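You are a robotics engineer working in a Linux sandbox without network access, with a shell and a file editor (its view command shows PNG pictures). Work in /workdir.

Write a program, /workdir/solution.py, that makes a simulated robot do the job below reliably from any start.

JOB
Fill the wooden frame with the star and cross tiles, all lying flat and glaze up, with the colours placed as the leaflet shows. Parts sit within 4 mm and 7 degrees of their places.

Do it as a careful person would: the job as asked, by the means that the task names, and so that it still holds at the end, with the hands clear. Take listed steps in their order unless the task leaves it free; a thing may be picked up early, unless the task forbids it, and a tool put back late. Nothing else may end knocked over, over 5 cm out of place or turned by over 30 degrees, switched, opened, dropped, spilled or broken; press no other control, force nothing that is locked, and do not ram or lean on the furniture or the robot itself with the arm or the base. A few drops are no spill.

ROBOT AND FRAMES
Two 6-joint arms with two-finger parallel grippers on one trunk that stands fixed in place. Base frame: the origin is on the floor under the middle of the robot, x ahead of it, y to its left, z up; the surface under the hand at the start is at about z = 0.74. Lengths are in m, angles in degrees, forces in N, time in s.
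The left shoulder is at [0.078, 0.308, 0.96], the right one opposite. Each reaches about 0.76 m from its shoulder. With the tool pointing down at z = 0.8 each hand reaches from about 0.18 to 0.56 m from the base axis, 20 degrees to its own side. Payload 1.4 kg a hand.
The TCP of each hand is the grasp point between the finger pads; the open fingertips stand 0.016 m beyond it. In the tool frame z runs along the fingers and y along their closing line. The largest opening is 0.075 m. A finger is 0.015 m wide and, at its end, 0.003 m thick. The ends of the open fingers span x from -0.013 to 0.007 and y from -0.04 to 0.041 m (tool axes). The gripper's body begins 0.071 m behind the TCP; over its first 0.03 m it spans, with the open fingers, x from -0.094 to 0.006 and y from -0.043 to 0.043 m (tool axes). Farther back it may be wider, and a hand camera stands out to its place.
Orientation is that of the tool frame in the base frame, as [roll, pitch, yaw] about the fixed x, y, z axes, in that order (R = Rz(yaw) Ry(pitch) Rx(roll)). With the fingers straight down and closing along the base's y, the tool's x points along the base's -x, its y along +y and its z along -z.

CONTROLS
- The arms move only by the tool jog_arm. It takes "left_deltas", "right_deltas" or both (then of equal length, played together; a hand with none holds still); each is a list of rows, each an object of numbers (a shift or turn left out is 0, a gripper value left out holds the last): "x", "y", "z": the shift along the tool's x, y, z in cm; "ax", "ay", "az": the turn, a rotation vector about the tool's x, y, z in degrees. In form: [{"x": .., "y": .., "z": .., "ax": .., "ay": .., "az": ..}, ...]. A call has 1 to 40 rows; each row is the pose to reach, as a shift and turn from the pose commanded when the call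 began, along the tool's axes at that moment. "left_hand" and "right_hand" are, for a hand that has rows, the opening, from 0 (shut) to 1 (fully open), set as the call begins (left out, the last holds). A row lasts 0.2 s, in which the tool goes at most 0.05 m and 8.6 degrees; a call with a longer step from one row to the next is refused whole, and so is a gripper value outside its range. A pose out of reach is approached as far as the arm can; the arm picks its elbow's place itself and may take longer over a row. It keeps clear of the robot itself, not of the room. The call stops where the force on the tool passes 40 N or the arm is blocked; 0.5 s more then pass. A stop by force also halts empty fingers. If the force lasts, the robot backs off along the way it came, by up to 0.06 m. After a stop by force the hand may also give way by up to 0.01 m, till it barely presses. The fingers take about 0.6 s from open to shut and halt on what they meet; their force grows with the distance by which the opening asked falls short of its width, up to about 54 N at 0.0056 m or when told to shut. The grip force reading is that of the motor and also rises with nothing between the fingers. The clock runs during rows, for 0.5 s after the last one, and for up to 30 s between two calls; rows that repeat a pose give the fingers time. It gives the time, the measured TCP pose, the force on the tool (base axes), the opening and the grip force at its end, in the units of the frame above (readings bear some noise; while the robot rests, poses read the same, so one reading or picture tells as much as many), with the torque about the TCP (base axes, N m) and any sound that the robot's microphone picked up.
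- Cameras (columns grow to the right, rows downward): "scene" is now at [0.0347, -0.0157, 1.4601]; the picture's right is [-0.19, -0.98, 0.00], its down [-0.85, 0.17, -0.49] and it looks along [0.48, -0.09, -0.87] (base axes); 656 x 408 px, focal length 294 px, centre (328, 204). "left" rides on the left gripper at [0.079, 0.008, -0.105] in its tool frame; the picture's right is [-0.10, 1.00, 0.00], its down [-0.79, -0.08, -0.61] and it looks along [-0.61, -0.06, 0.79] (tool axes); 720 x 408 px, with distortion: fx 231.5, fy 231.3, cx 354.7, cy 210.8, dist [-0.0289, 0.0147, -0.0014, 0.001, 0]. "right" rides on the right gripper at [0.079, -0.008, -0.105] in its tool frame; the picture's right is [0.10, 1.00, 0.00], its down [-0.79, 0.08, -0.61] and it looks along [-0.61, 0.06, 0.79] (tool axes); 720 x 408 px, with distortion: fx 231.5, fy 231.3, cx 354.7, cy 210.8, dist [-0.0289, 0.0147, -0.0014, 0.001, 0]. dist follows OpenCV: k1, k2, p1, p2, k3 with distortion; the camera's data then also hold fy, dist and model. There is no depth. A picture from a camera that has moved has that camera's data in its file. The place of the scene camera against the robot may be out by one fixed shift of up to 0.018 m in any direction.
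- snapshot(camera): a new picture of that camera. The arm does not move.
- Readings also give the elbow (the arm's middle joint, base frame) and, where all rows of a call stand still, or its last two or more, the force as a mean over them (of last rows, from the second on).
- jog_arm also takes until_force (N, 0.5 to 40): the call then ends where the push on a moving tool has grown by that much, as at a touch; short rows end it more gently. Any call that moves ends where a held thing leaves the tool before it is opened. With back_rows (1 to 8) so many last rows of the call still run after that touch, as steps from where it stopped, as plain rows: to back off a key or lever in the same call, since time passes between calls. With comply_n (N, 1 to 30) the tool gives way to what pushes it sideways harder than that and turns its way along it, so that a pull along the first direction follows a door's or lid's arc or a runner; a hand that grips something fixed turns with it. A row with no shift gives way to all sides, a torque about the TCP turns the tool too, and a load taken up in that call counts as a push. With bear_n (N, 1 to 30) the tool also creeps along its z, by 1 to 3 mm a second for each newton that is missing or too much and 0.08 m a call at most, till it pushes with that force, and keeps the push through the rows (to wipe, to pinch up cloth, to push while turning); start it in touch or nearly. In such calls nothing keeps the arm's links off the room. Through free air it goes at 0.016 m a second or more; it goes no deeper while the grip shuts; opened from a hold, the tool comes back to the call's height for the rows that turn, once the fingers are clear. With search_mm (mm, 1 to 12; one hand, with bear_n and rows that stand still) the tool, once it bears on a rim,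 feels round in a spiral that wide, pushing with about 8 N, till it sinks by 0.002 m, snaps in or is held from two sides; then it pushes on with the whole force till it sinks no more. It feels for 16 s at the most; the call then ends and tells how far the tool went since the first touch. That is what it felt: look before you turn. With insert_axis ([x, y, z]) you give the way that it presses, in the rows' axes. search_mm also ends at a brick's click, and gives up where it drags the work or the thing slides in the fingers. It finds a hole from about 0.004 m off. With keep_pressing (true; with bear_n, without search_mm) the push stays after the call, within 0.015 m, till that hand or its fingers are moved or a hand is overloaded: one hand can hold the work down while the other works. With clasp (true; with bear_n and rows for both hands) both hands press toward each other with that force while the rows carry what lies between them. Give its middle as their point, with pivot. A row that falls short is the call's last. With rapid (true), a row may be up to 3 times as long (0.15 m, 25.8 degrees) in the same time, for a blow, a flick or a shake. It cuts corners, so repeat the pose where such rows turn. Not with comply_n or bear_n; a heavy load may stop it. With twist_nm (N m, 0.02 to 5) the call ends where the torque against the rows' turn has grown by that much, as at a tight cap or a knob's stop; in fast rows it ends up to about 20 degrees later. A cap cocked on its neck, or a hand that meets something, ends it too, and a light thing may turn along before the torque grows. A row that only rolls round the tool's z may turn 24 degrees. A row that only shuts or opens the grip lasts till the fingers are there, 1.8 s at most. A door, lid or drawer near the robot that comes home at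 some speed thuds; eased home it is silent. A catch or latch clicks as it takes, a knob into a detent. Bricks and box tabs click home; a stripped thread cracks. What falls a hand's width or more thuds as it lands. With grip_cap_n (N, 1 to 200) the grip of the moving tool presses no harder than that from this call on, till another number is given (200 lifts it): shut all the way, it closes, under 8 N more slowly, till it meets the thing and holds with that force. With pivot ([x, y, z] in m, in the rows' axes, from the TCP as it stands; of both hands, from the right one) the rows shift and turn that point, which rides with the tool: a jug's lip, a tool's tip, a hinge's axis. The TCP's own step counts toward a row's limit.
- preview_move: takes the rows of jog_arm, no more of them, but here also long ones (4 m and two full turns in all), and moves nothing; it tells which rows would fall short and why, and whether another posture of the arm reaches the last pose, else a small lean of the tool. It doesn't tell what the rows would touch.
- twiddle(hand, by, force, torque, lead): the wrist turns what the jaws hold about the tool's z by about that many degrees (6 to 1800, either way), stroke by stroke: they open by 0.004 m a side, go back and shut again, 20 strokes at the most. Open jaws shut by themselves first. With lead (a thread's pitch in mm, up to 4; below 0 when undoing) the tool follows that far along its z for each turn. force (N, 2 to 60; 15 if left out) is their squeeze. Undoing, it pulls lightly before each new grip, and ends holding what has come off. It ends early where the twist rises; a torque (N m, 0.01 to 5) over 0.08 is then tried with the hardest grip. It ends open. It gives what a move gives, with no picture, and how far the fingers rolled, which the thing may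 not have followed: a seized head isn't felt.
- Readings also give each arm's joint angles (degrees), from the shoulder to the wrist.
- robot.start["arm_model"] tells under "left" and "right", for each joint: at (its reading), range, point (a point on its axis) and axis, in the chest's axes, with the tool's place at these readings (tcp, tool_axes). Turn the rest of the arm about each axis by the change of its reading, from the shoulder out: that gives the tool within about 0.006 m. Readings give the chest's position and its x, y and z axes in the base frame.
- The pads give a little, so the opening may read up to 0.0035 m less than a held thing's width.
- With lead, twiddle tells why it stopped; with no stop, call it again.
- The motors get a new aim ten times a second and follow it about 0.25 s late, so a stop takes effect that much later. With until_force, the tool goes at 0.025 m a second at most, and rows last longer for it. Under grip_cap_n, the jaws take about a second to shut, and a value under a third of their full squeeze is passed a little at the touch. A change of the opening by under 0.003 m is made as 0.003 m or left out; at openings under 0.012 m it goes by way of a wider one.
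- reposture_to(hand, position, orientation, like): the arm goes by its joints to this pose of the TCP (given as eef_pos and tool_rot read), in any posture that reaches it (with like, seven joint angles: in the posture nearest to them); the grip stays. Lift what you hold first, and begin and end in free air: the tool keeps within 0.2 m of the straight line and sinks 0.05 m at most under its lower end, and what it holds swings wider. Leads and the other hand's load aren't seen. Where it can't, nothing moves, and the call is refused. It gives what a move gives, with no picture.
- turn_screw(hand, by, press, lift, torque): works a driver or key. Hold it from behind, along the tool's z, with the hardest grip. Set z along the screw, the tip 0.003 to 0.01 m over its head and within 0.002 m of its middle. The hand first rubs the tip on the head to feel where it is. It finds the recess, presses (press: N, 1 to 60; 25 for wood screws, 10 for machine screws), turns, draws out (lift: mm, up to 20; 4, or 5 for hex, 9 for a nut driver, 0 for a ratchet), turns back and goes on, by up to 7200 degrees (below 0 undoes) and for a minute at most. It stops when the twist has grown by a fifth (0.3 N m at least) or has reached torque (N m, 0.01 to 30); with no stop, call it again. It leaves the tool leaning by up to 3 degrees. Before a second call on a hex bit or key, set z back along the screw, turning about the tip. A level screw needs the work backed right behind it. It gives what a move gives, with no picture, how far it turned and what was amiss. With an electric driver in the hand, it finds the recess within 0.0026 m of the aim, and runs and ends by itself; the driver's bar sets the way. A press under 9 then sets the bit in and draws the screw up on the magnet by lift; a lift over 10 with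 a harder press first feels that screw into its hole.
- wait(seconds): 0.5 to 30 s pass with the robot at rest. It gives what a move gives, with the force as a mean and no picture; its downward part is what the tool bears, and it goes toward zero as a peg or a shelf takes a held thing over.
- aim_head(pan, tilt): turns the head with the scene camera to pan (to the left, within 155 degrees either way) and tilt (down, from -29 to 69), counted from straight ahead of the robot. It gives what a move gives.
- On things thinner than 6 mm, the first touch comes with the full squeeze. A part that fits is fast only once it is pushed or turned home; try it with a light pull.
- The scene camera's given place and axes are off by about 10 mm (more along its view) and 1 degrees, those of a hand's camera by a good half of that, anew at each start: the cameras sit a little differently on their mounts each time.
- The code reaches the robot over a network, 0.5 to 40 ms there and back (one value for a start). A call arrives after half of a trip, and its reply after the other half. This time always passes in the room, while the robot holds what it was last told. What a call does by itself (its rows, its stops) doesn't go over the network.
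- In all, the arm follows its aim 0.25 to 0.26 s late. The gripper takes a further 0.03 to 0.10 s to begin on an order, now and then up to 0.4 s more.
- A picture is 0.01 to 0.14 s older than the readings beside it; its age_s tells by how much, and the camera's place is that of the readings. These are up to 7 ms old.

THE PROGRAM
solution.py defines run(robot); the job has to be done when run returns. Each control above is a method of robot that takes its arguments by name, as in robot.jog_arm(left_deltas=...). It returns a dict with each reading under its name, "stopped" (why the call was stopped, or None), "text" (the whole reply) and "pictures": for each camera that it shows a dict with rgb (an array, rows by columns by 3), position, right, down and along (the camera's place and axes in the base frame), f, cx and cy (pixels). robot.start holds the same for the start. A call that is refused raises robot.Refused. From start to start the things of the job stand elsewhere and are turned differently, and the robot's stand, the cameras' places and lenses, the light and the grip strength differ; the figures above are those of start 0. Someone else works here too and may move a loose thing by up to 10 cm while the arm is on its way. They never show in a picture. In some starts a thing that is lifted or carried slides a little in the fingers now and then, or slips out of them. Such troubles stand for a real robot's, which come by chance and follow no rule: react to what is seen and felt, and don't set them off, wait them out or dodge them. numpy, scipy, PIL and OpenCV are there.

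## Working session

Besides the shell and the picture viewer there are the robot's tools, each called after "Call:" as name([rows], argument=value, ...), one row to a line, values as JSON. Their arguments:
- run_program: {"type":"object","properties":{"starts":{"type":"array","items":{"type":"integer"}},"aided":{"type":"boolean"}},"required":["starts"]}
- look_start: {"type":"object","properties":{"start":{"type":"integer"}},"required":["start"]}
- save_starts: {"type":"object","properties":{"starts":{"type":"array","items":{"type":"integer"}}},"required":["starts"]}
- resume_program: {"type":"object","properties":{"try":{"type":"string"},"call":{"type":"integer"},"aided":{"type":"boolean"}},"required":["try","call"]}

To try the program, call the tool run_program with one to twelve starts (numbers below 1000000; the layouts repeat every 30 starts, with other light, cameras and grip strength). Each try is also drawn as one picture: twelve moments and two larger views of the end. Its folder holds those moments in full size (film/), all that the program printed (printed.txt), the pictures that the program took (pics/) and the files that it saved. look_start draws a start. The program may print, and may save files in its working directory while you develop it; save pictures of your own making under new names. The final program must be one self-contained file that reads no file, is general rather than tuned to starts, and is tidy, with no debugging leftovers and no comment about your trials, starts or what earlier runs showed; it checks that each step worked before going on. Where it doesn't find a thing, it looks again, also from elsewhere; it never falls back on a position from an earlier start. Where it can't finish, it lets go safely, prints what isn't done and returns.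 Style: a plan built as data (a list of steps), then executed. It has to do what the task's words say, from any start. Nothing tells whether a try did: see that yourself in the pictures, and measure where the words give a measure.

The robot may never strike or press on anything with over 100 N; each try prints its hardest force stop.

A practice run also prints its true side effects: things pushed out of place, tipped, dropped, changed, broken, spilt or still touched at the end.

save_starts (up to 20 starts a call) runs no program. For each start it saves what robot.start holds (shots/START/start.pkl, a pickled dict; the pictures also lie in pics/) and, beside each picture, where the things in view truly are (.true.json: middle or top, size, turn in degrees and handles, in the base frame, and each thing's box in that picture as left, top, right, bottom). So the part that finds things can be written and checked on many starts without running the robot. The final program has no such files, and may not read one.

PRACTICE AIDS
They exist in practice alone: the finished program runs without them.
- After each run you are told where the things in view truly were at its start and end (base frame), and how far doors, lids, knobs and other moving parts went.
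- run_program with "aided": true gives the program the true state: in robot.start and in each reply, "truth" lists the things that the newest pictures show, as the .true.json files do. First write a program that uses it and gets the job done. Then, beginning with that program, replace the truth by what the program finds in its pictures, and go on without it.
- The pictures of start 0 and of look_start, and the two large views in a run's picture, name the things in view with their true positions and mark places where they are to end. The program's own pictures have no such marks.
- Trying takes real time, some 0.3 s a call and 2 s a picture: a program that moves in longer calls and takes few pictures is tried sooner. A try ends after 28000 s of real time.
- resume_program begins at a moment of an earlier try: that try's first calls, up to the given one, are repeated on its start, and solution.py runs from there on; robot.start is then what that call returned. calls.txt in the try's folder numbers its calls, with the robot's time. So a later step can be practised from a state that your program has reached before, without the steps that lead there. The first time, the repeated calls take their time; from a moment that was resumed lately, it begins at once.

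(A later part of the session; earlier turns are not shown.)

```bash
cd /workdir && cat src/a_geometry.py src/b_vision.py
```

```text
"""Lays the star and cross tiles into the wooden frame, in the order and colours of the leaflet.

The arms are soft and their readings are some millimetres off, so every grip and every insertion is steered by
the hand's own camera: edge models of the frame, the tiles and the fingers are fitted to its pictures.
Lengths are in metres and angles in radians; poses are 4 x 4 matrices.
"""
from collections import Counter
from contextlib import suppress
from dataclasses import dataclass, replace
from functools import cache
from itertools import chain, islice, product
from operator import itemgetter

import cv2
import numpy as np
from numpy.linalg import inv, norm
from scipy.spatial.transform import Rotation

MM = 0.001
DEG = np.pi / 180
first = itemgetter(0)


# ---------------------------------------------------------------- poses

def rigid(rotation=np.eye(3), shift=(0, 0, 0)):
    pose = np.eye(4)
    pose[:3, :3], pose[:3, 3] = rotation, shift
    return pose


def twist(motion):
    """The pose given by a shift and a rotation vector."""
    motion = np.array(motion, float)
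    return rigid(cv2.Rodrigues(motion[3:])[0], motion[:3])


def untwist(pose):
    return np.r_[pose[:3, 3], Rotation.from_matrix(pose[:3, :3]).as_rotvec()]


def shift(x=0.0, y=0.0, z=0.0):
    return rigid(shift=(x, y, z))


def turn(axis, angle):
    return twist(np.eye(6)[3 + "xyz".index(axis)] * angle)


def planar(x, y, yaw, z=0.0):
    return twist([x, y, z, 0, 0, yaw])


def lifted(pose, by):
    return shift(z=by) @ pose


def heading(pose):
    return np.arctan2(pose[1, 0], pose[0, 0])


def lean(pose):
    return np.arccos(np.clip(pose[2, 2], -1, 1))


def level(pose, z):
    """The same place and heading, but flat and at height z."""
    return planar(pose[0, 3], pose[1, 3], heading(pose), z)


def apply(pose, points):
    return points @ pose[:3, :3].T + pose[:3, 3]


def carried(pose, motions):
    """Motions (columns of shift and turn) in the axes that pose maps to."""
    turns = pose[:3, :3] @ motions[3:]
    return np.vstack([pose[:3, :3] @ motions[:3] + np.cross(pose[:3, 3], turns.T).T, turns])


def apart(a, b):
    return norm(a[:2, 3] - b[:2, 3])


def unit(vectors):
    return vectors / norm(vectors, axis=-1, keepdims=True)


def wrap(angle, period=2 * np.pi):
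    return (angle + period / 2) % period - period / 2


def ground_grid(middle, reach, cell, z):
    """Points of a level plane, indexed by x and y."""
    steps = [np.arange(-r, r + cell / 2, cell) for r in np.broadcast_to(reach, 2)]
    x, y = np.meshgrid(middle[0] + steps[0], middle[1] + steps[1], indexing="ij")
    return np.stack([x, y, np.full_like(x, z)], -1)


# ---------------------------------------------------------------- the parts
# Each part has its origin on its lattice point, at the height of the glaze.

TABLE = 0.74
TRAY = TABLE + 6 * MM
FRAME_TOP = TABLE + 35 * MM
THICK, GLAZED = 17 * MM, 11.3 * MM      # a tile's height, and that of its sides above the bare foot
BEVEL = 1.5 * MM                        # by which the foot is narrower all round
RIM = -8 * MM
OUTER, INNER = (82.4 * MM, 114.4 * MM), (64.4 * MM, 96.6 * MM)
S = 32.1 * MM                           # half the pitch of the pattern
A = S / np.sqrt(2)
B = S - A

# How each material's colour differs from that of what lies about it.
TINT = {"wood": (0.8, -0.55, -0.25), "teal": (-0.82, 0.41, 0.41), "yellow": (0.45, 0.35, -0.8),
        "blue": (-0.55, -0.25, 0.8), "white": (0, 0, 0), "unclear": (0, 0, 0),
        "light": (0.58, 0.58, 0.58), "dark": (-0.58, -0.58, -0.58)}
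INK = {"yellow": "dark", "white": "dark", "blue": "light", "unclear": "unclear"}


def raised(polygon, z=0.0):
    return np.c_[polygon, np.full(len(polygon), z)]


def repeated(points, times):
    return np.array([apply(turn("z", 2 * np.pi * k / times), raised(points)) for k in range(times)])


def fourfold(quarter):
    return np.vstack(repeated(quarter, 4))[:, :2]


def rectangle(x, y):
    return np.array([(-x, -y), (x, -y), (x, y), (-x, y)])


def inset(polygon, by):
    along = np.roll(polygon, -1, 0) - polygon
    after = along[:, ::-1] * [-1, 1] / norm(along, axis=1)[:, None]
    before = np.roll(after, 1, 0)
    return polygon + by * (after + before) / (1 + (after * before).sum(1))[:, None]


def along_lines(starts, ends, spacing, marks=(0, 0, 0, 0)):
    """Edge samples: rows of a point, the edge's direction, the tint on its left, and whether it is a mere crease."""
    rows = []
    for a, b in zip(np.array(starts, float), np.array(ends, float)):
        count = max(1, round(norm(b - a) / spacing) - 1)
        rows += [np.r_[a + (b - a) * k / (count + 1), (b - a) / norm(b - a), marks] for k in range(1, count + 1)]
    return np.array(rows)


def around(corners, spacing, marks=(0, 0, 0, 0)):
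    return along_lines(corners, np.roll(corners, -1, 0), spacing, marks)


OUTLINE = {kind: raised(inset(np.array(polygon), 0.5 * MM)) for kind, polygon in {
    "star": fourfold([(S, 0), (A, B), (A, A), (B, A)]),
    "cross": fourfold([(S, 0), (A, B), (B, B), (B, A)]),
    "half": [(0, S), (0, -S), (B, -A), (B, -B), (A, -B), (S, 0), (A, B), (B, B), (B, A)],
    "corner": [(0, 0), (S, 0), (A, B), (B, B), (B, A), (0, S)],
}.items()}
DIAMONDS = repeated(np.array([(4.6, 0), (11, -2.7), (17, 0), (11, 2.7)]) * MM, 8)     # printed on each star
MIDDLE = {"star": np.zeros(3), "cross": np.zeros(3), "half": np.array([12 * MM, 0, 0])}
SYMMETRY = {"star": np.pi / 4, "cross": np.pi / 2, "half": 2 * np.pi, "frame": np.pi}
CORNERS = {kind: np.vstack([outline, outline - [0, 0, THICK]]) for kind, outline in OUTLINE.items()}
STANDS = {"star": [22.5], "cross": [45], "half": [180, 45, -45]}       # the directions of the sides that a tile can stand on
FLIP = shift(z=-THICK) @ turn("x", np.pi)
UPSET = 55 * DEG        # from this lean on a tile counts as standing on edge, or as upside down


def grounded(kind, pose):
    """A tile turned as in pose, moved onto the place and the floor of one that lies flat at the origin."""
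    return shift(*-apply(pose, MIDDLE[kind])[:2], -THICK - apply(pose, CORNERS[kind])[:, 2].min()) @ pose


def sideways(off, kind):
    """The farthest that a corner of a tile's foot is from where it belongs, seen from above."""
    foot = OUTLINE[kind] - [0, 0, THICK - 3 * MM]
    return norm((apply(off, foot) - foot)[:, :2], axis=1).max()


def distances(free, cell):
    """How far each cell is from the nearest one that is not free; below 0 within those."""
    outside, inside = (cv2.distanceTransform(np.pad(cells.astype(np.uint8), 1), cv2.DIST_L2, 5) for cells in (free, ~free))
    return (outside - inside)[1:-1, 1:-1] * cell


@dataclass
class Prism:
    outline: np.ndarray     # of its top: anticlockwise, or clockwise for a hollow
    depth: float
    colour: str
    spacing: float          # of its edge samples
    prints: tuple = ()


class Shape:
    """Upright prisms, as edge samples (each row ends with the number of its prism) and as a map of heights."""
    CELL = 0.5 * MM

    def __init__(self, prisms):
        corners = np.vstack([prism.outline[:, :2] for prism in prisms])
        self.origin = corners.min(0) - 2 * MM
        self.map = np.full(((corners.max(0) - self.origin) / self.CELL + 4).astype(int)[::-1], -1, np.float32)
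        parts = []
        for owner, prism in enumerate(prisms):
            cells = ((prism.outline[:, :2] - self.origin) / self.CELL * 16).round().astype(np.int32)
            hollow = cv2.contourArea(cells, oriented=True) < 0
            cv2.fillPoly(self.map, [cells], prism.outline[:, 2].max() - hollow * prism.depth, shift=4)
            tint = TINT[prism.colour]
            parts += [(around(prism.outline, prism.spacing, (*tint, 1)), owner, True),
                      (around(prism.outline - [0, 0, prism.depth], 1.3 * prism.spacing, (*tint, 0)), owner, False),
                      *((around(mark, 1.2 * prism.spacing, (*TINT[INK[prism.colour]], 0)), owner, True) for mark in prism.prints)]
        self.map = cv2.erode(self.map, np.ones((3, 3)))
        self.samples = np.vstack([np.c_[rows, np.full(len(rows), owner)] for rows, owner, _ in parts])
        self.upper = np.concatenate([[upper] * len(rows) for rows, _, upper in parts])
        beyond = self.samples[:, :3] + 3 * MM * np.cross(self.samples[:, 3:6], (0, 0, 1))
        self.samples[:, 9] *= self.heights(beyond)[:, 0] < beyond[:, 2] - 3 * MM
        self.top = self.samples[self.upper]

    def sample(self, layer, points, outside):
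        cells = ((points[..., :2] - self.origin) / self.CELL).astype(np.float32)
        return cv2.remap(layer, cells.reshape(len(cells), -1, 2), None, cv2.INTER_NEAREST, borderValue=outside)

    def heights(self, points):
        return self.sample(self.map, points, -1)

    def hides(self, points, eye):
        sight = eye - points
        rays = points[:, None] + (sight / np.maximum(sight[:, 2:], MM))[:, None] * np.arange(1, 36)[:, None] * MM
        return (self.heights(rays) >= rays[..., 2]).any(1)

    def edges(self, pose, hidden=False):
        """The samples that a camera sees, given the shape's pose in the camera's axes."""
        eye, rows = inv(pose)[:3, 3], self.samples.copy()
        facing = np.cross(rows[:, 3:6], eye - rows[:, :3])[:, 2] < 0
        rows[:, 9] *= facing
        return rows[~(self.hides(rows[:, :3], eye) | hidden) & (facing | self.upper)]


class Solid:
    """A whole tile with its bare foot, as edge samples for whichever side it is seen from."""

    def __init__(self, plan, kind, colour):
        self.plan, self.within, self.tint = plan, distances(plan.map > -1, plan.CELL), TINT[colour]
        rings = [OUTLINE[kind], OUTLINE[kind] - [0, 0, GLAZED], raised(inset(OUTLINE[kind][:, :2], BEVEL), -THICK)]
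        self.samples = np.vstack([*(around(ring, 2.5 * MM) for ring in rings), along_lines(*rings[:2], 2.5 * MM)])

    def cast(self, points, eye):
        """How far before each point its line of sight meets the tile, and whether it meets the glaze there."""
        sight, steps = unit(eye - points), np.arange(60, -60, -1) * MM
        rays = points[:, None] + steps[:, None] * sight[:, None]
        margin = BEVEL * np.maximum(-GLAZED - rays[..., 2], 0) / (THICK - GLAZED)
        inside = (self.plan.sample(self.within, rays, -1) > margin) & (abs(2 * rays[..., 2] + THICK) < THICK)
        met, ahead = inside.any(1), steps[inside.argmax(1)]
        return np.where(met, ahead, -np.inf), met & (points[:, 2] + ahead * sight[:, 2] > -GLAZED)

    def edges(self, pose, hidden=False):
        eye, rows = inv(pose)[:3, 3], self.samples.copy()
        aside = MM * unit(np.cross(eye - rows[:, :3], rows[:, 3:6]))
        (_, on, _), (left, _, right) = zip(*(self.cast(rows[:, :3] + k * aside, eye) for k in (1, 0, -1)))
        rows[:, 6:9] = np.outer(1.0 * left - right, self.tint)
        return rows[(on < 2 * MM) & ~(hidden | left & right)]

    def faces(self, pose):
        """Points in the camera's axes, and toward which of them it sees the glaze, and the bare foot."""
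        points = ground_grid(pose[:2, 3], 45 * MM, 1.5 * MM, pose[2, 3])
        ahead, glazed = self.cast(apply(inv(pose), points.reshape(-1, 3)), inv(pose)[:3, 3])
        faces = np.array([glazed, np.isfinite(ahead) & ~glazed], np.uint8).reshape(2, *points.shape[:2])
        return points, *(cv2.erode(face, np.ones((2, 2))) > 0 for face in faces)


@dataclass(eq=False)
class Tile:
    kind: str
    colour: str
    pose: np.ndarray
    slot: np.ndarray = None     # where it belongs, once it lies in the frame

    def slide(self, dx=0.0, dy=0.0, arc=0.0):
        """Moves a laid tile within the play that its slot leaves."""
        off = inv(self.slot) @ shift(dx, dy) @ self.pose @ turn("z", arc / S)
        dx, dy, arc = np.clip([*off[:2, 3], S * heading(off)], -4 * MM, 4 * MM)
        self.pose = self.slot @ planar(dx, dy, arc / S)

    @property
    def middle(self):
        return apply(self.pose, MIDDLE[self.kind])

    @property
    def tipped(self):
        return lean(self.pose) > DEG

    @property
    def upset(self):
        return lean(self.pose) > UPSET

    def prism(self, spacing, base=np.eye(4)):
        prints = tuple(apply(base @ self.pose, DIAMONDS)) if self.kind == "star" else ()
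        return Prism(apply(base @ self.pose, OUTLINE[self.kind]), GLAZED, self.colour, spacing, prints)


@cache
def tile_shape(kind, colour, upset=False):
    plan = Shape([Tile(kind, colour, np.eye(4)).prism(2 * MM)])
    return Solid(plan, kind, colour) if upset else plan


def frame_prisms(laid, base=np.eye(4)):
    """The frame with its fixed corner pieces and the tiles that lie in it."""
    corners = [Tile("corner", "teal", planar(x, y, k * np.pi / 2)) for k, (x, y) in enumerate(rectangle(2 * S, 3 * S))]
    return [Prism(apply(base, raised(rectangle(*OUTER), RIM)), FRAME_TOP + RIM - TABLE, "wood", 3 * MM),
            Prism(apply(base, raised(rectangle(*INNER), RIM)[::-1]), THICK + RIM - 0.4 * MM, "wood", 3.5 * MM),
            *(corner.prism(2.5 * MM, base) for corner in corners), *(tile.prism(4 * MM, base) for tile in laid)]


EMPTY_FRAME, FIXED_PARTS = Shape(frame_prisms([])), len(frame_prisms([]))


# ---------------------------------------------------------------- pictures

class View:
    """A picture, its camera, and a mask of the pixels that the hand covers."""

    def __init__(self, picture):
        self.image = np.asarray(picture["rgb"], np.float32)
        self.focus = np.array([picture["f"], picture.get("fy", picture["f"])])
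        self.centre = np.array([picture["cx"], picture["cy"]])
        self.distortion = picture.get("dist", np.zeros(5))
        axes = np.transpose([picture["right"], picture["down"], picture["along"]])
        self.pose = rigid(Rotation.from_matrix(axes).as_matrix(), picture["position"])
        self.free = np.ones(self.image.shape[:2], np.float32)

    def project(self, points):
        """Pixels of points that are given in the camera's axes."""
        depth = np.maximum(points[..., 2], 0.01)
        x, y = np.clip(points[..., 0] / depth, -3, 3), np.clip(points[..., 1] / depth, -3, 3)
        k1, k2, p1, p2, k3 = self.distortion
        r2 = x * x + y * y
        k = 1 + r2 * (k1 + r2 * (k2 + r2 * k3))
        bent = [x * k + 2 * p1 * x * y + p2 * (r2 + 2 * x * x), y * k + p1 * (r2 + 2 * y * y) + 2 * p2 * x * y]
        return np.stack(bent, -1) * self.focus + self.centre

    def pixels(self, points):
        return self.project(apply(inv(self.pose), points))

    def colours(self, pixels):
        return cv2.remap(self.image, pixels.astype(np.float32), None, cv2.INTER_CUBIC, borderMode=cv2.BORDER_REPLICATE)

    def shows(self, pixels):
        return cv2.remap(self.free, pixels.astype(np.float32), None, cv2.INTER_LINEAR) > 0.99

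    def logs(self, points):
        """The logarithms of the colours at points that are given in the camera's axes, and which of them it shows."""
        pixels = self.project(points).reshape(len(points), -1, 2)
        return np.log(np.maximum(self.colours(pixels), 0) + 5).reshape(points.shape), self.shows(pixels).reshape(points.shape[:-1])

    def cover(self, points, margin):
        """Masks the convex hull of points that are given in the camera's axes."""
        hull = cv2.convexHull(self.project(points).round().astype(np.int32))
        cv2.fillConvexPoly(self.free, hull, 0)
        cv2.polylines(self.free, [hull], True, 0, 2 * margin)


def peaks(scores, least):
    """The cells in which a map has its peaks, the highest first."""
    cells = np.argwhere((scores >= cv2.dilate(scores, np.ones((7, 7)))) & (scores > least))
    return sorted(map(tuple, cells), key=lambda at: -scores[at])


def search(view, edges, grid, yaws, count):
    """The best poses of a part lying flat in the grid's plane, by the directions of the edges seen there."""
    cell = grid[1, 0, 0] - grid[0, 0, 0]
    pixels = view.pixels(grid)
    top = cv2.GaussianBlur(view.colours(pixels), (0, 0), 0.8)
    dx, dy = np.gradient(top, axis=(0, 1)) / (cv2.blur(top.mean(2), (9, 9))[..., None] + 25)
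    field = ((dx + 1j * dy) ** 2).sum(2) / ((dx * dx + dy * dy).sum(2) + 0.04 ** 2) * view.shows(pixels)
    field = np.dstack([field.real, field.imag]).astype(np.float32)
    half = int(norm(edges[:, :2], axis=1).max() / cell) + 2
    field = np.pad(field, ((half, half), (half, half), (0, 0)))
    best, best_yaw = np.zeros(grid.shape[:2]), np.zeros(grid.shape[:2])
    for yaw in yaws:
        cells = (apply(turn("z", yaw), edges[:, :3])[:, :2] / cell).round().astype(int) + half
        doubled = 2 * (np.arctan2(edges[:, 4], edges[:, 3]) + yaw + np.pi / 2)
        template = np.zeros((2 * half + 1, 2 * half + 1, 2), np.float32)
        np.add.at(template, tuple(cells.T), np.c_[np.cos(doubled), np.sin(doubled)] / len(edges))
        score = cv2.matchTemplate(field, template, cv2.TM_CCORR)
        best_yaw[score > best], best = yaw, np.maximum(score, best)
    return [planar(*grid[at][:2], best_yaw[at], grid[at][2]) for at in peaks(best, 0.2)[:count]]


def all_yaws(kind, step=5 * DEG):
    return np.arange(0, SYMMETRY[kind], step)


def saturate(value, half):
    return value ** 2 / (value ** 2 + half ** 2)


def edge_offsets(view, edges, pixels, along, width):
    """The three likeliest edges across each sample within width pixels: their offsets and their qualities."""
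    steps = np.arange(-width - 1.5, width + 1.6, 0.5)
    line = pixels[:, None] + steps[None, :, None] * (along[:, None, ::-1] * [-1, 1])
    profile = np.maximum(sum(view.colours(line + k * along[:, None]) for k in (-1, 0, 1)) / 3, 0) + 10
    slope = norm(profile[:, 4:] - profile[:, :-4] + profile[:, 3:-1] - profile[:, 1:-3], axis=2)
    before, at, after = slope[:, :-2], slope[:, 1:-1], slope[:, 2:]
    offsets = steps[3:-3] + 0.25 * (before - after) / np.minimum(before - 2 * at + after, -1e-9)
    change = np.log(profile[:, :-6] / profile[:, 6:])
    hue, tint, crease = change - change.mean(2, keepdims=True), edges[:, None, 6:9], edges[:, 9:10]
    glare = np.clip((profile[:, :-6].min(2) - 170) / 40, 0, 1) * (tint.sum(2) > -1)
    contrast = np.maximum((change * tint).sum(2), np.maximum(glare * change.mean(2), 0))
    fitting = np.where(crease, 1 - 0.7 * saturate(norm(hue, axis=2), 0.1), saturate(contrast, 0.04))
    quality = saturate(norm(change, axis=2), 0.12) * np.where(tint.any(2), fitting, 1) * ((at > before) & (at >= after))
    best = np.argsort(-quality, 1)[:, :3]
    quality, offsets = np.take_along_axis(quality, best, 1), np.take_along_axis(offsets, best, 1)
    return np.where(quality > 0, offsets, 0), quality


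@dataclass
class Fit:
    pose: np.ndarray        # of the part, in the camera's axes
    amounts: np.ndarray     # of the free motions
    spread: np.ndarray      # their covariance
    score: float            # mean quality of the edges found, 0 to 1
    seen: float             # share of the samples that is in sight


FINE, WIDE = (4, 2.5, 2), (12, 8, 5, 3, 2, 2)


def fit(view, edges, pose, freedom, widths, start=None, play=None):
    """Fits edge samples to the picture, from the part's pose in the camera's axes.

    The columns of freedom are the motions (in the part's axes) that are expected as one standard deviation.
    Play gives further such motions, of single samples; their amounts come first.
    """
    play = np.zeros((len(edges), 3, 0)) if play is None else play
    inner = play.shape[2]
    amounts = np.r_[np.zeros(inner), np.zeros(freedom.shape[1]) if start is None else start]
    for width in widths:
        now = pose @ twist(freedom @ amounts[inner:])
        points = apply(now, edges[:, :3] + play @ amounts[:inner])
        pixels = view.project(points)
        shown = view.shows(pixels[None])[0] if len(edges) else np.zeros(0, bool)
        used = shown & ((edges[:, 9] == 0) | (width < 5))
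        if (shown & (edges[:, 9] == 0)).sum() < 12:
            return Fit(now, amounts, np.eye(len(amounts)), 0.0, 0.0)
        rows, points, pixels = edges[used], points[used], pixels[used]
        along = view.project(points + 0.1 * MM * rows[:, 3:6] @ now[:3, :3].T) - pixels
        along /= norm(along, axis=1)[:, None] + 1e-12
        across = along[:, ::-1] * [-1, 1] * view.focus / points[:, 2:]
        pull = np.c_[across, -(across * points[:, :2]).sum(1) / points[:, 2]] @ now[:3, :3]
        jacobian = np.c_[np.einsum("ni,nik->nk", pull, play[used]), np.c_[pull, np.cross(rows[:, :3], pull)] @ freedom]
        offsets, quality = edge_offsets(view, rows, pixels, along, width)
        step = np.zeros(len(amounts))
        for blur in np.geomspace(width / 2, max(width / 5, 0.7), 5):
            match = quality * np.exp(-0.5 * ((offsets - (jacobian @ step)[:, None]) / blur) ** 2)
            weights = match / (match.sum(1, keepdims=True) + 0.15) / max(blur, 0.8) ** 2
            information = jacobian.T @ (jacobian * weights.sum(1)[:, None]) + np.eye(len(amounts))
            step = np.linalg.solve(information, jacobian.T @ (weights * offsets).sum(1) - amounts)
        amounts = amounts + step
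    score = np.average(match.max(1), weights=1 - 0.7 * rows[:, 9])
    return Fit(pose @ twist(freedom @ amounts[inner:]), amounts, inv(information), score, shown.mean())


def merit(found):
    return found.score * min(1.0, found.seen + 0.4) - 0.002 * found.amounts[-12:] @ found.amounts[-12:]


def best_fit(view, edges, pose, freedom, tries, enough=0.75, play=None):
    """The best of several fits that begin at scattered poses."""
    scatter = np.random.default_rng(0).normal(size=(tries, freedom.shape[1]))
    best = fit(view, edges, pose, freedom, FINE, None, play)
    for start in [None, *scatter]:
        best = max(best, fit(view, edges, pose, freedom, WIDE, start, play), key=merit)
        if merit(best) > enough:
            break
    return best


def glaze(view, kind, pose):
    """The colour of a tile at a pose in the camera's axes: "unclear" under glare, None if no such glaze is there."""
    if kind != "star":
        edges = tile_shape(kind, "teal").samples
        colours, shown = view.logs(apply(pose, edges[:, :3] - 2 * MM * np.cross(edges[:, 3:6], (0, 0, 1))))
        return "teal" if shown.any() and np.percentile(colours[shown] @ [-1, 0.5, 0.5], 70) > 0.33 else None
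    spots = DIAMONDS.mean(1)
    (ink, shown), (ground, also) = view.logs(apply(pose, spots)), view.logs(apply(pose @ turn("z", np.pi / 8), 1.4 * spots))
    ink, ground = ink[shown & also], ground[shown & also]
    if len(ink) < 3 or abs(contrast := np.median((ink - ground).mean(1))) < 0.05:
        return None
    warmth = np.mean((ink + ground) @ [0.5, 0.5, -1])
    if contrast > 0.2 and warmth < 0.1:
        return "blue"
    if contrast < -0.3 and not -0.25 < warmth < 0.55:
        return "yellow" if warmth > 0 else "white"
    return "unclear"


def loose(x=0.0, y=0.0, z=0.0, tilt=0.0, yaw=0.0):
    """Freedom of a part, in millimetres and degrees."""
    return np.diag([x * MM, y * MM, z * MM, tilt * DEG, tilt * DEG, yaw * DEG])


def play_of(edges, tiles, spread):
    """How the samples of a frame move when each of the tiles in it shifts along x or y, or turns."""
    play = np.zeros((len(edges), 3, len(tiles), 3))
    for k, tile in enumerate(tiles):
        own = edges[:, 10] == FIXED_PARTS + k
        play[own, :, k, :2] = spread * np.eye(3, 2)
        play[own, :, k, 2] = np.cross((0, 0, spread / S), edges[own, :3] - tile.pose[:3, 3])
    return play.reshape(len(edges), 3, -1)


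# Ways in which a fallen tile may lean.
TIPS = [turn("z", way) @ turn("y", tilt * DEG) @ turn("z", -way)
        for tilt, count in ((0, 1), (22, 6), (42, 8)) for way in np.arange(count) * 2 * np.pi / count]


def fallen(view, tile, grid, count, vacant):
    """Poses from which to fit a fallen tile at the vacant places of a grid: leaning, upside down or on edge."""
    flat = list(filter(vacant, search(view, tile_shape(tile.kind, tile.colour).top, grid, all_yaws(tile.kind), 30)))
    colours, shown = view.logs(apply(inv(view.pose), grid))
    tinted = (colours @ TINT[tile.colour] > 0.41) & shown
    patches = [shift(*grid[at]) for at in peaks(cv2.GaussianBlur(tinted.astype(np.float32), (0, 0), 10), 0.1)]
    stands = [turn("z", yaw * DEG) @ shift(y=aside * MM) @ grounded(tile.kind, turn("y", np.pi / 2) @ turn("z", -side * DEG))
              for yaw in range(0, 360, 20) for aside in (-7, 7) for side in STANDS[tile.kind]]
    patches = list(filter(vacant, patches))[:2] or [shift(*grid.mean((0, 1)))]
    return [pose @ tip for pose, tip in chain(product(flat[:count], TIPS + [FLIP]), product(patches, stands))]


def fit_among(view, obstacles, tile, pose, freedom, widths):
    """Fits a tile that obstacles may hide in part; its pose and the camera's are given in their axes."""
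    shape, there = tile_shape(tile.kind, tile.colour, lean(pose) > UPSET), inv(view.pose) @ pose
    hidden = obstacles.hides(apply(pose, shape.samples[:, :3]) + [0, 0, MM], view.pose[:3, 3])
    return fit(view, shape.edges(there, hidden), there, freedom, widths)


def looks_right(view, tile, pose):
    """Whether a tile at a pose shows glaze and bare clay where it should."""
    there = inv(view.pose) @ pose
    if lean(pose) < UPSET:
        return glaze(view, tile.kind, there) in (tile.colour, "unclear")
    points, *faces = tile_shape(tile.kind, tile.colour, True).faces(there)
    colours, shown = view.logs(points)
    glazed, bare = (colours[face & shown] for face in faces)
    tinted = len(glazed) < 50 or tile.colour == "white" or np.percentile(glazed @ TINT[tile.colour], 70) > 0.25
    warm = len(bare) > 10 and 0.05 < np.median(bare @ [1, 0, -1]) < 0.42
    return tinted and warm and (lean(pose) < np.pi - UPSET or glaze(view, tile.kind, there @ FLIP) is None)


def best_guesses(view, obstacles, tile, seeds):
    """The best few distinct poses to which the fits from some seeds lead."""
    fits, guesses = [], []
    for seed in seeds:
        freedom = carried(inv(seed) @ shift(*apply(seed, MIDDLE[tile.kind])), loose(4, 4, 4, 8 if lean(seed) < np.pi - UPSET else 2, 8))
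        fits.append(fit_among(view, obstacles, tile, seed, freedom, WIDE))
    for pose in (view.pose @ found.pose for found in sorted(fits, key=merit, reverse=True)):
        fresh = len(guesses) < 8 and all(abs(apply(guess - pose, CORNERS[tile.kind])).max() > 3 * MM for guess in guesses)
        if fresh and (lean(pose) < UPSET or looks_right(view, tile, pose)):
            guesses.append(pose)
    return guesses


def seated(view, obstacles, tile):
    """The best fit of a tile lying flat within the play of its slot."""
    shifts = [shift(x * MM, y * MM) for x in ((-1, 1, 2.5) if tile.kind == "half" else (-2, 0, 2)) for y in (-2, 0, 2)]
    return max((fit_among(view, obstacles, tile, tile.slot @ off, loose(0.3, 0.3, 0.2, 0.2, 0.8), FINE[1:]) for off in shifts), key=merit)


def resting(obstacles, kind, pose):
    """Whether a tile at a pose lies on the obstacles or the table, neither sunk into them nor above them."""
    face = around(raised(inset(OUTLINE[kind][:, :2], 3 * MM)), 3 * MM)[:, :3]
    points = apply(pose, np.vstack([face, face - [0, 0, THICK]]))
    gaps = points[:, 2] - np.maximum(obstacles.heights(points)[:, 0], TABLE - FRAME_TOP)
    return np.mean(gaps < -5 * MM) < 0.08 and gaps.min() < (7 + 3 * np.sin(lean(pose))) * MM


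def triangulate(views, obstacles, tile):
    """Finds a tile about the place of the given one, however it lies, from several sides; gives scores and poses."""
    for lead, view in enumerate(views):
        grids = [ground_grid(tile.pose[:2, 3], 0.06, 1.5 * MM, z) for z in (-12 * MM, 8 * MM)]
        seeds = [seed for grid in grids for seed in fallen(view, tile, grid, 5, lambda pose: True)]
        for pose in best_guesses(view, obstacles, tile, seeds):
            freedom = loose(5, 5, 8, 8, 5)
            for turn_number, other in enumerate((views * 3)[lead:lead + 2 * len(views)]):
                found = fit_among(other, obstacles, tile, pose, freedom, WIDE[2:] if 0 < turn_number < len(views) else FINE)
                pose = other.pose @ found.pose
                freedom = np.linalg.cholesky(freedom @ found.spread @ freedom.T + loose(0.7, 0.7, 0.7, 0.5, 0.5) ** 2)
            if resting(obstacles, tile.kind, pose) and any(looks_right(other, tile, pose) for other in views):
                fits = [fit_among(other, obstacles, tile, pose, loose(0.6, 0.6, 0.6, 0.5, 0.5), FINE[1:]) for other in views]
                yield np.mean([merit(found) for found in fits]), pose
```

```bash
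cd /workdir && cat src/c_arm.py src/d_plan.py
```

```text
# ---------------------------------------------------------------- the arms

SHOULDER = {"left": np.array([0.06, 0.3, 0.96]), "right": np.array([0.06, -0.3, 0.96])}
UPPER_ARM, FOREARM, WRIST = 0.264, (0.245, 0.06), 0.074
HAND = np.array([0.044, 0, 0.1663])
DOWN = turn("y", np.pi)
JOINT_LOW = np.array([-120, -80, 34, -83, 20, -112]) * DEG
JOINT_HIGH = np.array([120, 110, 165, 83, 160, 112]) * DEG
FRICTION = np.array([0.42, 1.5, 0.55, 0.52, 0.72, 0.6]) * DEG      # by how much each joint trails its command
FAST, SLOW, CREEP = 36 * MM, 8 * MM, 3 * MM                         # steps from row to row
PLATFORM = 0.165                                                    # the hand has to stay ahead of this x
FULL_OPENING = 75 * MM
FINGERTIP = np.array([0, 0, 14.8 * MM])

# One finger in the tool's axes, y counted from its pad: its sections at the tip, at the knee and at the root.
FINGER = np.array([[(6.14, 2.33, 13.54), (6.14, 0, 13.54), (-6.59, 0, 15.11), (-6.59, 2.3, 15.11)],
                   [(7.16, 6.51, -14.44), (7.16, 0, -14.44), (-27.1, 0, -14.44), (-27.1, 5, -14.44)],
                   [(7.86, 24.5, -59.0), (7.86, 0, -59.0), (-57.9, 0, -59.0), (-57.9, 10, -59.0)]]) * MM
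HAND_BODY = np.vstack([raised(rectangle(8 * MM, 62 * MM), z) for z in (-61 * MM, -90 * MM)])
HAND_OUTLINE = np.vstack([HAND_BODY, *([(0.1, 0.03 * side, -0.11), (-0.095, 0.045 * side, -0.08)] for side in (1, -1))])


def fingers(opening):
    return [(FINGER + [0, opening / 2, 0]) * [1, side, 1] for side in (1, -1)]


def finger_edges(opening):
    lines = []
    for tip, knee, root in fingers(opening):
        lines += [(tip[0], knee[0]), (knee[0], (knee[0] + 2 * root[0]) / 3), (tip[2], (knee[2] + root[2]) / 2),
                  (tip[1], tip[2])]
    return along_lines(*zip(*lines), 2 * MM)


def hand_pose(x, y, z, yaw, tilt):
    """The tool pose with the fingertips at x, y, z; with a tilt above 0 they point ahead."""
    return planar(x, y, yaw, z) @ turn("y", -tilt) @ DOWN @ shift(*-FINGERTIP)


def forward(side, q):
    upper = shift(*SHOULDER[side]) @ turn("z", q[0]) @ shift(x=0.02) @ turn("y", q[1]) @ shift(z=UPPER_ARM)
    fore = turn("y", q[2] - np.pi / 2) @ shift(x=FOREARM[0], z=FOREARM[1]) @ turn("y", q[3] - np.pi / 2)
    return upper @ fore @ shift(z=-WRIST) @ turn("x", np.pi / 2 - q[4]) @ turn("z", -q[5]) @ DOWN @ shift(*HAND)


def backward(side, pose):
    """The joint angles for a tool pose; beyond reach they are those of the straight arm."""
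    x, y, z = apply(pose, -HAND) - SHOULDER[side]
    swing = np.arctan2(y, x)
    hand = turn("z", -swing) @ pose @ DOWN
    roll, pitch = np.arcsin(hand[1, 2]), np.arctan2(hand[0, 2], hand[2, 2])
    spin = heading(turn("x", roll) @ turn("y", -pitch) @ hand)
    out, up = np.hypot(x, y) - 0.02 + WRIST * np.sin(pitch), z + WRIST * np.cos(pitch)
    fore = norm(FOREARM)
    span = np.clip(np.hypot(out, up), 0.05, UPPER_ARM + fore - 1e-6)
    shoulder = np.pi / 2 - np.arctan2(up, out) - np.arccos((UPPER_ARM ** 2 + span ** 2 - fore ** 2) / (2 * UPPER_ARM * span))
    elbow = np.pi + np.arctan2(*FOREARM[::-1]) - np.arccos((UPPER_ARM ** 2 + fore ** 2 - span ** 2) / (2 * UPPER_ARM * fore))
    return np.array([swing, shoulder, elbow, np.pi + pitch - shoulder - elbow, np.pi / 2 + roll, -spin])


def limited(q):
    """Joint angles within their ranges; an arm that would be too straight bends, but keeps its direction."""
    low, high = JOINT_LOW - 3 * DEG, JOINT_HIGH + 2 * DEG
    return np.clip(q + max(0, low[2] - q[2]) * np.array([0, -0.5, 1, -0.5, 0, 0]), low, high)


def between(a, b, step, swing):
    """Poses on the straight way from a to b, with b."""
    motion = untwist(inv(a) @ b)
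    count = int(max(norm(motion[:3]) / step, norm(motion[3:]) / swing)) + 1
    return [a @ twist(motion * k / count) for k in range(1, count + 1)]


def paced(side, orders, pace):
    """Tool poses through joint angles, slowing down toward the end: the faster the arm goes, the more it strays."""
    rows, left = [orders[-1]], 0.0
    for earlier in orders[-2::-1]:
        motion = untwist(inv(forward(side, earlier)) @ forward(side, rows[-1]))
        gap = max(norm(motion[:3]), 0.3 * norm(motion[3:]))
        while gap > 0:
            step = min(pace, 0.45 * left + pace / 4)
            step = gap if gap < 1.3 * step else step
            rows.append(rows[-1] + (earlier - rows[-1]) * step / gap)
            gap, left = gap - step, left + step
    return [forward(side, q) for q in rows[-2::-1]]


class Arm:
    """One arm with its camera. It learns its joints' friction and the error of their readings as it works."""

    def __init__(self, robot, side):
        self.robot, self.side = robot, side
        self.friction = FRICTION
        self.bias = np.zeros(6)                             # the lead that the command needs besides, as for a load
        self.error = np.zeros(6)                            # true joint angles less those read
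        self.doubt = np.zeros((6, 6))                       # the covariance of that
        self.base = np.eye(4)                               # the shift that makes both arms agree on places
        self.mounts = []                                    # the camera's place on the tool, as the robot gives it
        self.camera = None                                  # and as found from the fingers
        self.note(robot.start)
        self.synchronise()

    @property
    def tool(self):
        return self.base @ forward(self.side, self.joints + self.error)

    def angles(self, pose):
        """The joint angles, as they will read, for a true tool pose."""
        return backward(self.side, inv(self.base) @ pose) - self.error

    def strain(self, pose):
        """How awkward a tool pose is to work in; infinite where it is out of reach."""
        nearest, _, lowest = apply(pose, HAND_OUTLINE).min(0)
        if nearest < PLATFORM + self.base[0, 3] or lowest < TRAY + THICK + 8 * MM or lean(pose @ DOWN) > 50 * DEG:
            return np.inf
        room = np.inf
        for height in (0, 50 * MM):
            q = self.angles(lifted(pose, height))
            if (room := min(room, (q - JOINT_LOW).min(), (JOINT_HIGH - q).min())) < 0:
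                return np.inf
        return (12 * DEG / (room + 4 * DEG)) ** 2 + 0.3 * q[5] ** 2

    def note(self, reply):
        turned = Rotation.from_euler("xyz", reply[self.side + "_tool_rot"], degrees=True)
        self.read = rigid(turned.as_matrix(), reply[self.side + "_eef_pos"])
        self.joints = backward(self.side, self.read)
        self.opening = reply[self.side + "_opening"]

    def synchronise(self):
        """Makes the commanded pose, which rows count from, a known one."""
        self.aim = self.read
        angles = Rotation.from_matrix(self.aim[:3, :3]).as_euler("xyz", degrees=True)
        self.note(self.robot.reposture_to(hand=self.side, position=self.aim[:3, 3].tolist(), orientation=angles.tolist()))

    def motions(self):
        """The tool's motion, in its own axes, for each joint."""
        q, back = self.joints + self.error, inv(self.tool) @ self.base
        return np.transpose([untwist(back @ forward(self.side, q + 1e-5 * one)) / 1e-5 for one in np.eye(6)])

    def command(self, poses, opening=None):
        rows = []
        for last, pose in zip([self.aim, *poses], poses):
            rows += between(last, pose, 0.048, 8.4 * DEG)
        for start in range(0, len(rows), 40):
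            motions = [untwist(inv(self.aim) @ row) * np.repeat([100, 1 / DEG], 3) for row in rows[start:start + 40]]
            order = {self.side + "_deltas": [dict(zip(("x", "y", "z", "ax", "ay", "az"), m.tolist())) for m in motions]}
            if opening is not None:
                order[self.side + "_hand"] = float(np.clip(opening / FULL_OPENING, 0, 1))
            reply = self.robot.jog_arm(**order)
            self.note(reply)
            self.aim = rows[start:start + 40][-1]
            if reply["stopped"] or "out of reach" in reply["text"]:
                self.synchronise()
                return False
        return True

    def follow(self, path, pace, opening=None, rest=2, learn=True):
        """Runs through joint angles (as read), each joint's command leading by its friction."""
        start = reached = self.joints
        if pace == FAST:
            self.bias, learn = self.bias / 2, False
        orders, way = [backward(self.side, self.aim)], np.zeros(6)
        hold = np.maximum(self.friction - 0.6 * DEG, 0)
        idle = np.clip(orders[0] - start - self.bias, -hold, hold)
        for q in path:
            moving = abs(q - reached) > 0.03 * DEG
            way = np.where(moving, np.sign(q - reached), way)
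            lead = self.bias + np.where(way, way * self.friction, idle)
            if len(orders) == 1 and pace < FAST:
                orders.append(reached + lead)
            reached = np.where(moving, q, reached)
            orders.append(reached + lead)
        done = self.command(paced(self.side, orders, pace) + [forward(self.side, orders[-1])] * rest, opening)
        moved = self.joints - start
        self.doubt = self.doubt + np.diag(np.minimum(abs(moved), 0.2 * DEG) + 0.015 * abs(moved) + 0.03 * DEG) ** 2
        if done and learn and rest:
            way = np.where(way, way, np.sign(moved) * (abs(moved) > 0.15 * DEG))
            surprise = abs(way) * (orders[-1] - self.joints - self.bias - way * self.friction)
            self.bias = np.clip(self.bias + 0.5 * surprise, -2 * DEG, 2 * DEG)
            self.friction = np.clip(self.friction + 0.06 * way * surprise, 0.6 * FRICTION, 1.5 * FRICTION)
        return done

    def go(self, *goals, pace=FAST, **options):
        """Takes the tool along straight lines through the goals."""
        poses = []
        for last, goal in zip([self.tool, *goals], goals):
            poses += between(last, goal, 0.04, 7.5 * DEG)
        return self.follow([limited(self.angles(pose)) for pose in poses], pace, **options)

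    def nudge(self, goal, point, slack, **options):
        """A small move of a point of the tool, made by as few of the heavy joints as the slack in height allows."""
        here = shift(*apply(self.tool, point))
        wanted = untwist(inv(here) @ goal @ inv(self.tool) @ here)
        motions = carried(inv(here) @ self.tool, self.motions())
        weights = 1 / np.array([0.2 * MM, 0.2 * MM, slack, 1.2 * DEG, 1.2 * DEG, 0.3 * DEG])
        for joints in ([3, 4, 5], [0, 3, 4, 5], [1, 3, 4, 5], [0, 1, 3, 4, 5], [0, 1, 2, 3, 4, 5]):
            step = np.zeros(6)
            step[joints] = np.linalg.lstsq(motions[:, joints] * weights[:, None], wanted * weights, rcond=None)[0]
            if abs((motions @ step - wanted) * weights).max() < 1:
                break
        return self.follow([self.joints + step], CREEP if norm(wanted[:3]) < 20 * MM else SLOW, **options)

    def haul(self, goal):
        """Moves the tool against a load, keeping half the lead that its command has now."""
        lead = (backward(self.side, self.aim) - self.joints) / 2
        path = [self.angles(pose) + lead for pose in between(self.tool, goal, 0.02, 5 * DEG)]
        self.command([forward(self.side, q) for q in path + path[-1:] * 2])
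        self.doubt = self.doubt + np.eye(6) * (0.5 * DEG) ** 2

    def grip(self, opening):
        """Sets the fingers, with the arm at rest."""
        self.command([self.aim] * 4, opening)

    def relax(self):
        """Takes the push out of the command."""
        self.follow([self.joints], SLOW, rest=3, learn=False)

    def picture(self):
        view = View(self.robot.snapshot(camera=self.side)["pictures"][self.side])
        self.mounts.append(untwist(inv(self.read) @ view.pose))
        self.given = twist(np.median(self.mounts, 0))
        self.joints = backward(self.side, view.pose @ inv(self.given))
        return view

    def calibrate(self):
        """Finds the camera's true place on the hand from the fingers' outline; tells whether that worked."""
        freedom, scores = np.diag([4 * MM, 4 * MM, 6 * MM, 0.4 * DEG, 0.4 * DEG, 0.4 * DEG]), []
        for opening in (45 * MM, FULL_OPENING):
            self.grip(opening)
            view = self.picture()
            camera = self.camera if scores else self.given
            found = best_fit(view, finger_edges(self.opening), inv(camera), carried(camera, freedom), 40, 0.85)
            self.camera, freedom = inv(found.pose), freedom @ np.linalg.cholesky(found.spread)
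            scores.append(found.score)
        spread = np.linalg.solve(self.motions(), loose(5, 5, 5, 3, 3))
        self.doubt = spread @ spread.T
        return min(scores) > 0.65

    def look(self):
        view = self.picture()
        view.pose = self.tool @ self.camera
        for finger in fingers(self.opening):
            for part in (finger[:2], finger[1:]):
                view.cover(apply(inv(self.camera), part.reshape(-1, 3)), 2)
        view.cover(apply(inv(self.camera), HAND_BODY), 4)
        return view

    def freedom(self, pose, own):
        """What a part at this pose may seem to do: its own freedom, and the doubt about the arm."""
        return np.hstack([own, -carried(inv(pose) @ self.tool, self.motions() @ np.linalg.cholesky(self.doubt))])

    def accept(self, view, found):
        """Takes over what a fit tells about the arm, and gives the part's pose."""
        root = np.linalg.cholesky(self.doubt)
        self.error = self.error + root @ found.amounts[-6:]
        self.doubt = root @ found.spread[-6:, -6:] @ root.T
        view.pose = self.tool @ self.camera
        return view.pose @ found.pose


# ---------------------------------------------------------------- choosing grips and places

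GRIP_DEPTH = 4.5 * MM
PAD_LIP = 2.3 * MM      # the fingers touch things this far below their outline
TILTS = np.arange(0, 46, 5) * DEG

# Where the fingertips take each kind of tile (x, y and heading in its axes), its width there, the grip's drawback and
# its steepest tilt: tilted fingers ride up out of a notch.
GRIPS = {"star": [(planar(0, 0, (22.5 + 45 * k) * DEG), 55 * MM, 0, 40 * DEG) for k in range(8)],
         "cross": [(planar(0, 0, (45 + 90 * k) * DEG), 45 * MM, 0, 20 * DEG) for k in range(4)]
         + [(turn("z", 90 * k * DEG) @ shift(-19 * MM), 18 * MM, 1.5, 45 * DEG) for k in range(4)],
         "half": [(planar(15.9 * MM, 0, yaw * DEG), 31 * MM, 0, 40 * DEG) for yaw in (90, -90)]
         + [(planar(19.5 * MM, 0, yaw * DEG), 18 * MM, drawback, 40 * DEG) for yaw, drawback in ((0, 0.5), (180, 4))]
         + [(planar(MM, 0, yaw * DEG), 61 * MM, 4, 20 * DEG) for yaw in (0, 180)]}


def grip_pose(tilt):
    """The tool pose whose pads reach GRIP_DEPTH below the origin and are centred on it at its height."""
    pose = hand_pose(0, 0, 0, 0, tilt)
    tip, knee = apply(pose, FINGER[0, 1:3]), apply(pose, FINGER[1, 1:3])
    sunk = tip[:, 2].min() + GRIP_DEPTH
    section = tip + (knee - tip) * ((sunk - tip[:, 2]) / (knee - tip)[:, 2])[:, None]
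    return shift(-section[:, 0].mean(), 0, -sunk) @ pose


@cache
def fingertips(opening, margin):
    """Points on the ends of both fingers, grown by a margin."""
    points = []
    for side in (1, -1):
        for share in (0, 0.15, 0.3, 0.5):
            section = (1 - share) * FINGER[0] + share * FINGER[1] + margin * np.array([(1, 1, 0), (1, 0, 0), (-1, 0, 0), (-1, 1, 0)])
            section = (section + [0, opening / 2, 0]) * [1, side, 1]
            points += [section, around(section, 3 * MM)[:, :3]]
    return np.vstack(points)


def headroom(obstacles, pose, opening, margin):
    """How far the fingers can sink from a tool pose before they meet an obstacle."""
    points = apply(pose, fingertips(round(opening, 3), margin))
    return (points[:, 2] - obstacles.heights(points)[:, 0]).min() - PAD_LIP


@dataclass
class Grasp:
    arm: Arm
    pose: np.ndarray        # of the tool, in the tile's axes
    tilt: float
    width: float            # of the tile between the pads
    opening: float          # with which the fingers come down
    cost: float
    landing: np.ndarray     # how it sets the tile down, in the axes of one that lies flat


@cache
def all_grasps(arms, kind):
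    return [Grasp(arm, place @ grip_pose(tilt), tilt, width, width, drawback + ((tilt - 8 * DEG) / (25 * DEG)) ** 2, np.eye(4))
            for arm in arms for place, width, drawback, steepest in GRIPS[kind] for tilt in TILTS if tilt < steepest + DEG]


def righting_grasps(arms, tile):
    """A tile on edge is taken by its faces. One that is upside down is turned on edge, or else laid more handily."""
    if lean(tile.pose) < np.pi - UPSET:
        up = np.arctan2(tile.pose[2, 1], tile.pose[2, 0])
        upright = shift(*MIDDLE[tile.kind] - [0, 0, THICK / 2]) @ turn("z", up) @ turn("y", np.pi / 2)
        grips = [(upright @ planar(0, 0, yaw * DEG, rise * MM), THICK, rise / 4) for yaw in (90, -90) for rise in (9, 16)]
        tilts = [(tilt, tilt, tilt / 20) for tilt in (-10, 0, 10, 20, 30)]
    else:
        grips = [(FLIP @ lifted(place, -3 * MM), width, 0) for place, width, _, steepest in GRIPS[tile.kind] if steepest > 30 * DEG]
        tilts = [(43, -49, 0), (43, -38, 1), (-36, 44, 1), (39, -33, 8), (-30, 42, 8), (0, 0, 30), (15, 15, 30), (30, 30, 31)]
    for arm, (place, width, drawback), (tilt, later, detriment) in product(arms, grips, tilts):
        pose = place @ grip_pose(tilt * DEG)
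        landing = grounded(tile.kind, hand_pose(0, 0, 0, 0, later * DEG) @ inv(pose))
        wobble = apply(landing, MIDDLE[tile.kind])[2] / (3 * MM)
        yield Grasp(arm, pose, tilt * DEG, width, width, drawback + detriment + wobble, shift(*28 * MM * landing[:2, 2]) @ landing)


def pickups(arms, tile, obstacles):
    """The grasps that reach a tile with the fingers clear of its neighbours."""
    for grasp in righting_grasps(arms, tile) if tile.upset else all_grasps(arms, tile.kind):
        pose = tile.pose @ grasp.pose
        cost = grasp.cost + grasp.arm.strain(pose)
        for spare, margin, drawback in ((20, 4, 0), (14, 3, 0.5), (9, 2, 2), (6, 1, 6), (4, 0, 12)) if cost < np.inf else ():
            opening = min(grasp.width + spare * MM, FULL_OPENING)
            if min(headroom(obstacles, pose, gap, margin * MM) for gap in (opening, grasp.width + 3 * MM)) > 0:
                yield replace(grasp, opening=opening, cost=cost + drawback)
                break


def insertion(grasp, kind, frame, slot):
    """The cost of setting a tile into a slot with a grasp, and the best of the tile's like turns for that."""
    turned = [slot @ turn("z", spin) for spin in np.arange(0, 6.2, SYMMETRY[kind])]
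    costs = [2 * grasp.arm.strain(frame @ pose @ grasp.pose) for pose in turned]
    return min(costs) + (grasp.tilt / (11 * DEG)) ** 2, turned[np.argmin(costs)]


def snug(slot, empty):
    """Where a tile is best left: a little off its slot, away from the neighbouring slots that are still empty."""
    away = sum((slot[:3, 3] - other[:3, 3] for other in empty if apart(slot, other) < 1.5 * S), np.zeros(3))
    return shift(*1.1 * MM * away / max(norm(away), MM)) @ slot


def leeway(shape, kind, slot):
    """The small shift from its slot at which a tile has the most room to come down."""
    room = distances(shape.map < RIM - MM, shape.CELL)
    outline = apply(slot, around(OUTLINE[kind], 1.5 * MM)[:, :3])
    shifts = ground_grid((0, 0), 2.5 * MM, 0.25 * MM, 0).reshape(-1, 3)
    tight = np.maximum(3 * MM - shape.sample(room, outline + shifts[:, None], 0), 0)
    return shifts[np.argmin((tight ** 2).mean(1) + 0.03 * (shifts ** 2).sum(1))]


class Cloth:
    """The free part of the table, as the scene camera shows it."""
    CELL = 4 * MM

    def __init__(self, view, frame):
        self.grid = ground_grid((0.48, 0), (0.36, 0.68), self.CELL, TABLE)
        pixels = view.pixels(self.grid)
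        colours = np.log(np.maximum(cv2.blur(view.colours(pixels), (3, 3)), 0) + 10)
        beside = (abs(apply(inv(frame), self.grid)[..., :2]) - OUTER).max(2)
        colours -= np.median(colours[(beside > 0.01) & (beside < 0.03)], 0)
        shown = view.shows(pixels)
        bare = shown & (colours.std(2) < 0.04) & (colours.mean(2) > -0.7)
        view.cover(apply(inv(view.pose) @ frame, np.vstack([raised(rectangle(*OUTER), z) for z in (0, TABLE - FRAME_TOP)])), 3)
        self.bare, self.bare_without_frame = (distances(cv2.medianBlur(free.astype(np.uint8), 3) > 0, self.CELL)
                                              for free in (bare, bare | shown & ~view.shows(pixels)))

    def room(self, layer, points):
        cells = ((points - self.grid[0, 0])[:, :2] / self.CELL).round().astype(int)
        return layer[tuple(np.clip(cells, 0, np.array(layer.shape) - 1).T)]


def awkwardness(frame):
    """How far a pose of the frame is from that in which both arms work best."""
    return ((frame[0, 3] - 0.34) / 0.025) ** 2 + (frame[1, 3] / 0.06) ** 2 + ((heading(frame) + 8 * DEG) / (18 * DEG)) ** 2


def wall_grips(shape):
    """Tool poses, in the frame's axes, that pinch a wall where no tile is in the way; each with its drawback."""
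    x, y = np.add(OUTER, INNER) / 2
    places = [planar(side * x, k * S, np.pi / 2) for side in (1, -1) for k in (0, 1, -1)]
    places += [planar(k * S / 2, side * y, 0) for side in (1, -1) for k in (0, -1)]
    grips = [(place @ planar(0, 0, yaw, RIM - MM) @ grip_pose(tilt), (tilt / (20 * DEG)) ** 2 + (place[1, 3] / (40 * MM)) ** 2)
             for place in places for yaw in (0, np.pi) for tilt in TILTS[:-1]]
    return [grip for grip in grips if headroom(shape, grip[0], 36 * MM, MM) > 0]


def drag_path(start, goal):
    """Poses of the frame on its way to a goal; it leaves the gap between the trays before it moves sideways."""
    (dx, dy), swing = goal[:2, 3] - start[:2, 3], heading(goal) - heading(start)
    return [planar(start[0, 3] + dx * t, start[1, 3] + dy * t ** 3, heading(start) + swing * min(1, 1.5 * t), FRAME_TOP)
            for t in (0.2, 0.45, 0.7, 0.85, 1)]


def work_place(cloth, frame):
    """The handiest pose to which the frame can be slid over bare cloth."""
    rim = around(raised(rectangle(*OUTER)), 15 * MM)[:, :3]

    def cost(goal):
        rooms = [cloth.room(cloth.bare_without_frame, apply(pose, rim)).min() for pose in drag_path(frame, goal)]
        return awkwardness(goal) + (np.maximum(14 * MM - np.array(rooms), 0) ** 2).sum() / (7 * MM) ** 2

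    return min((planar(x, frame[1, 3] + y, yaw * DEG, FRAME_TOP) for x in np.arange(0.325, 0.44, 0.015)
                for y in np.arange(-0.14, 0.141, 0.01) for yaw in (-16, -8, 0, 8)), key=cost)
```

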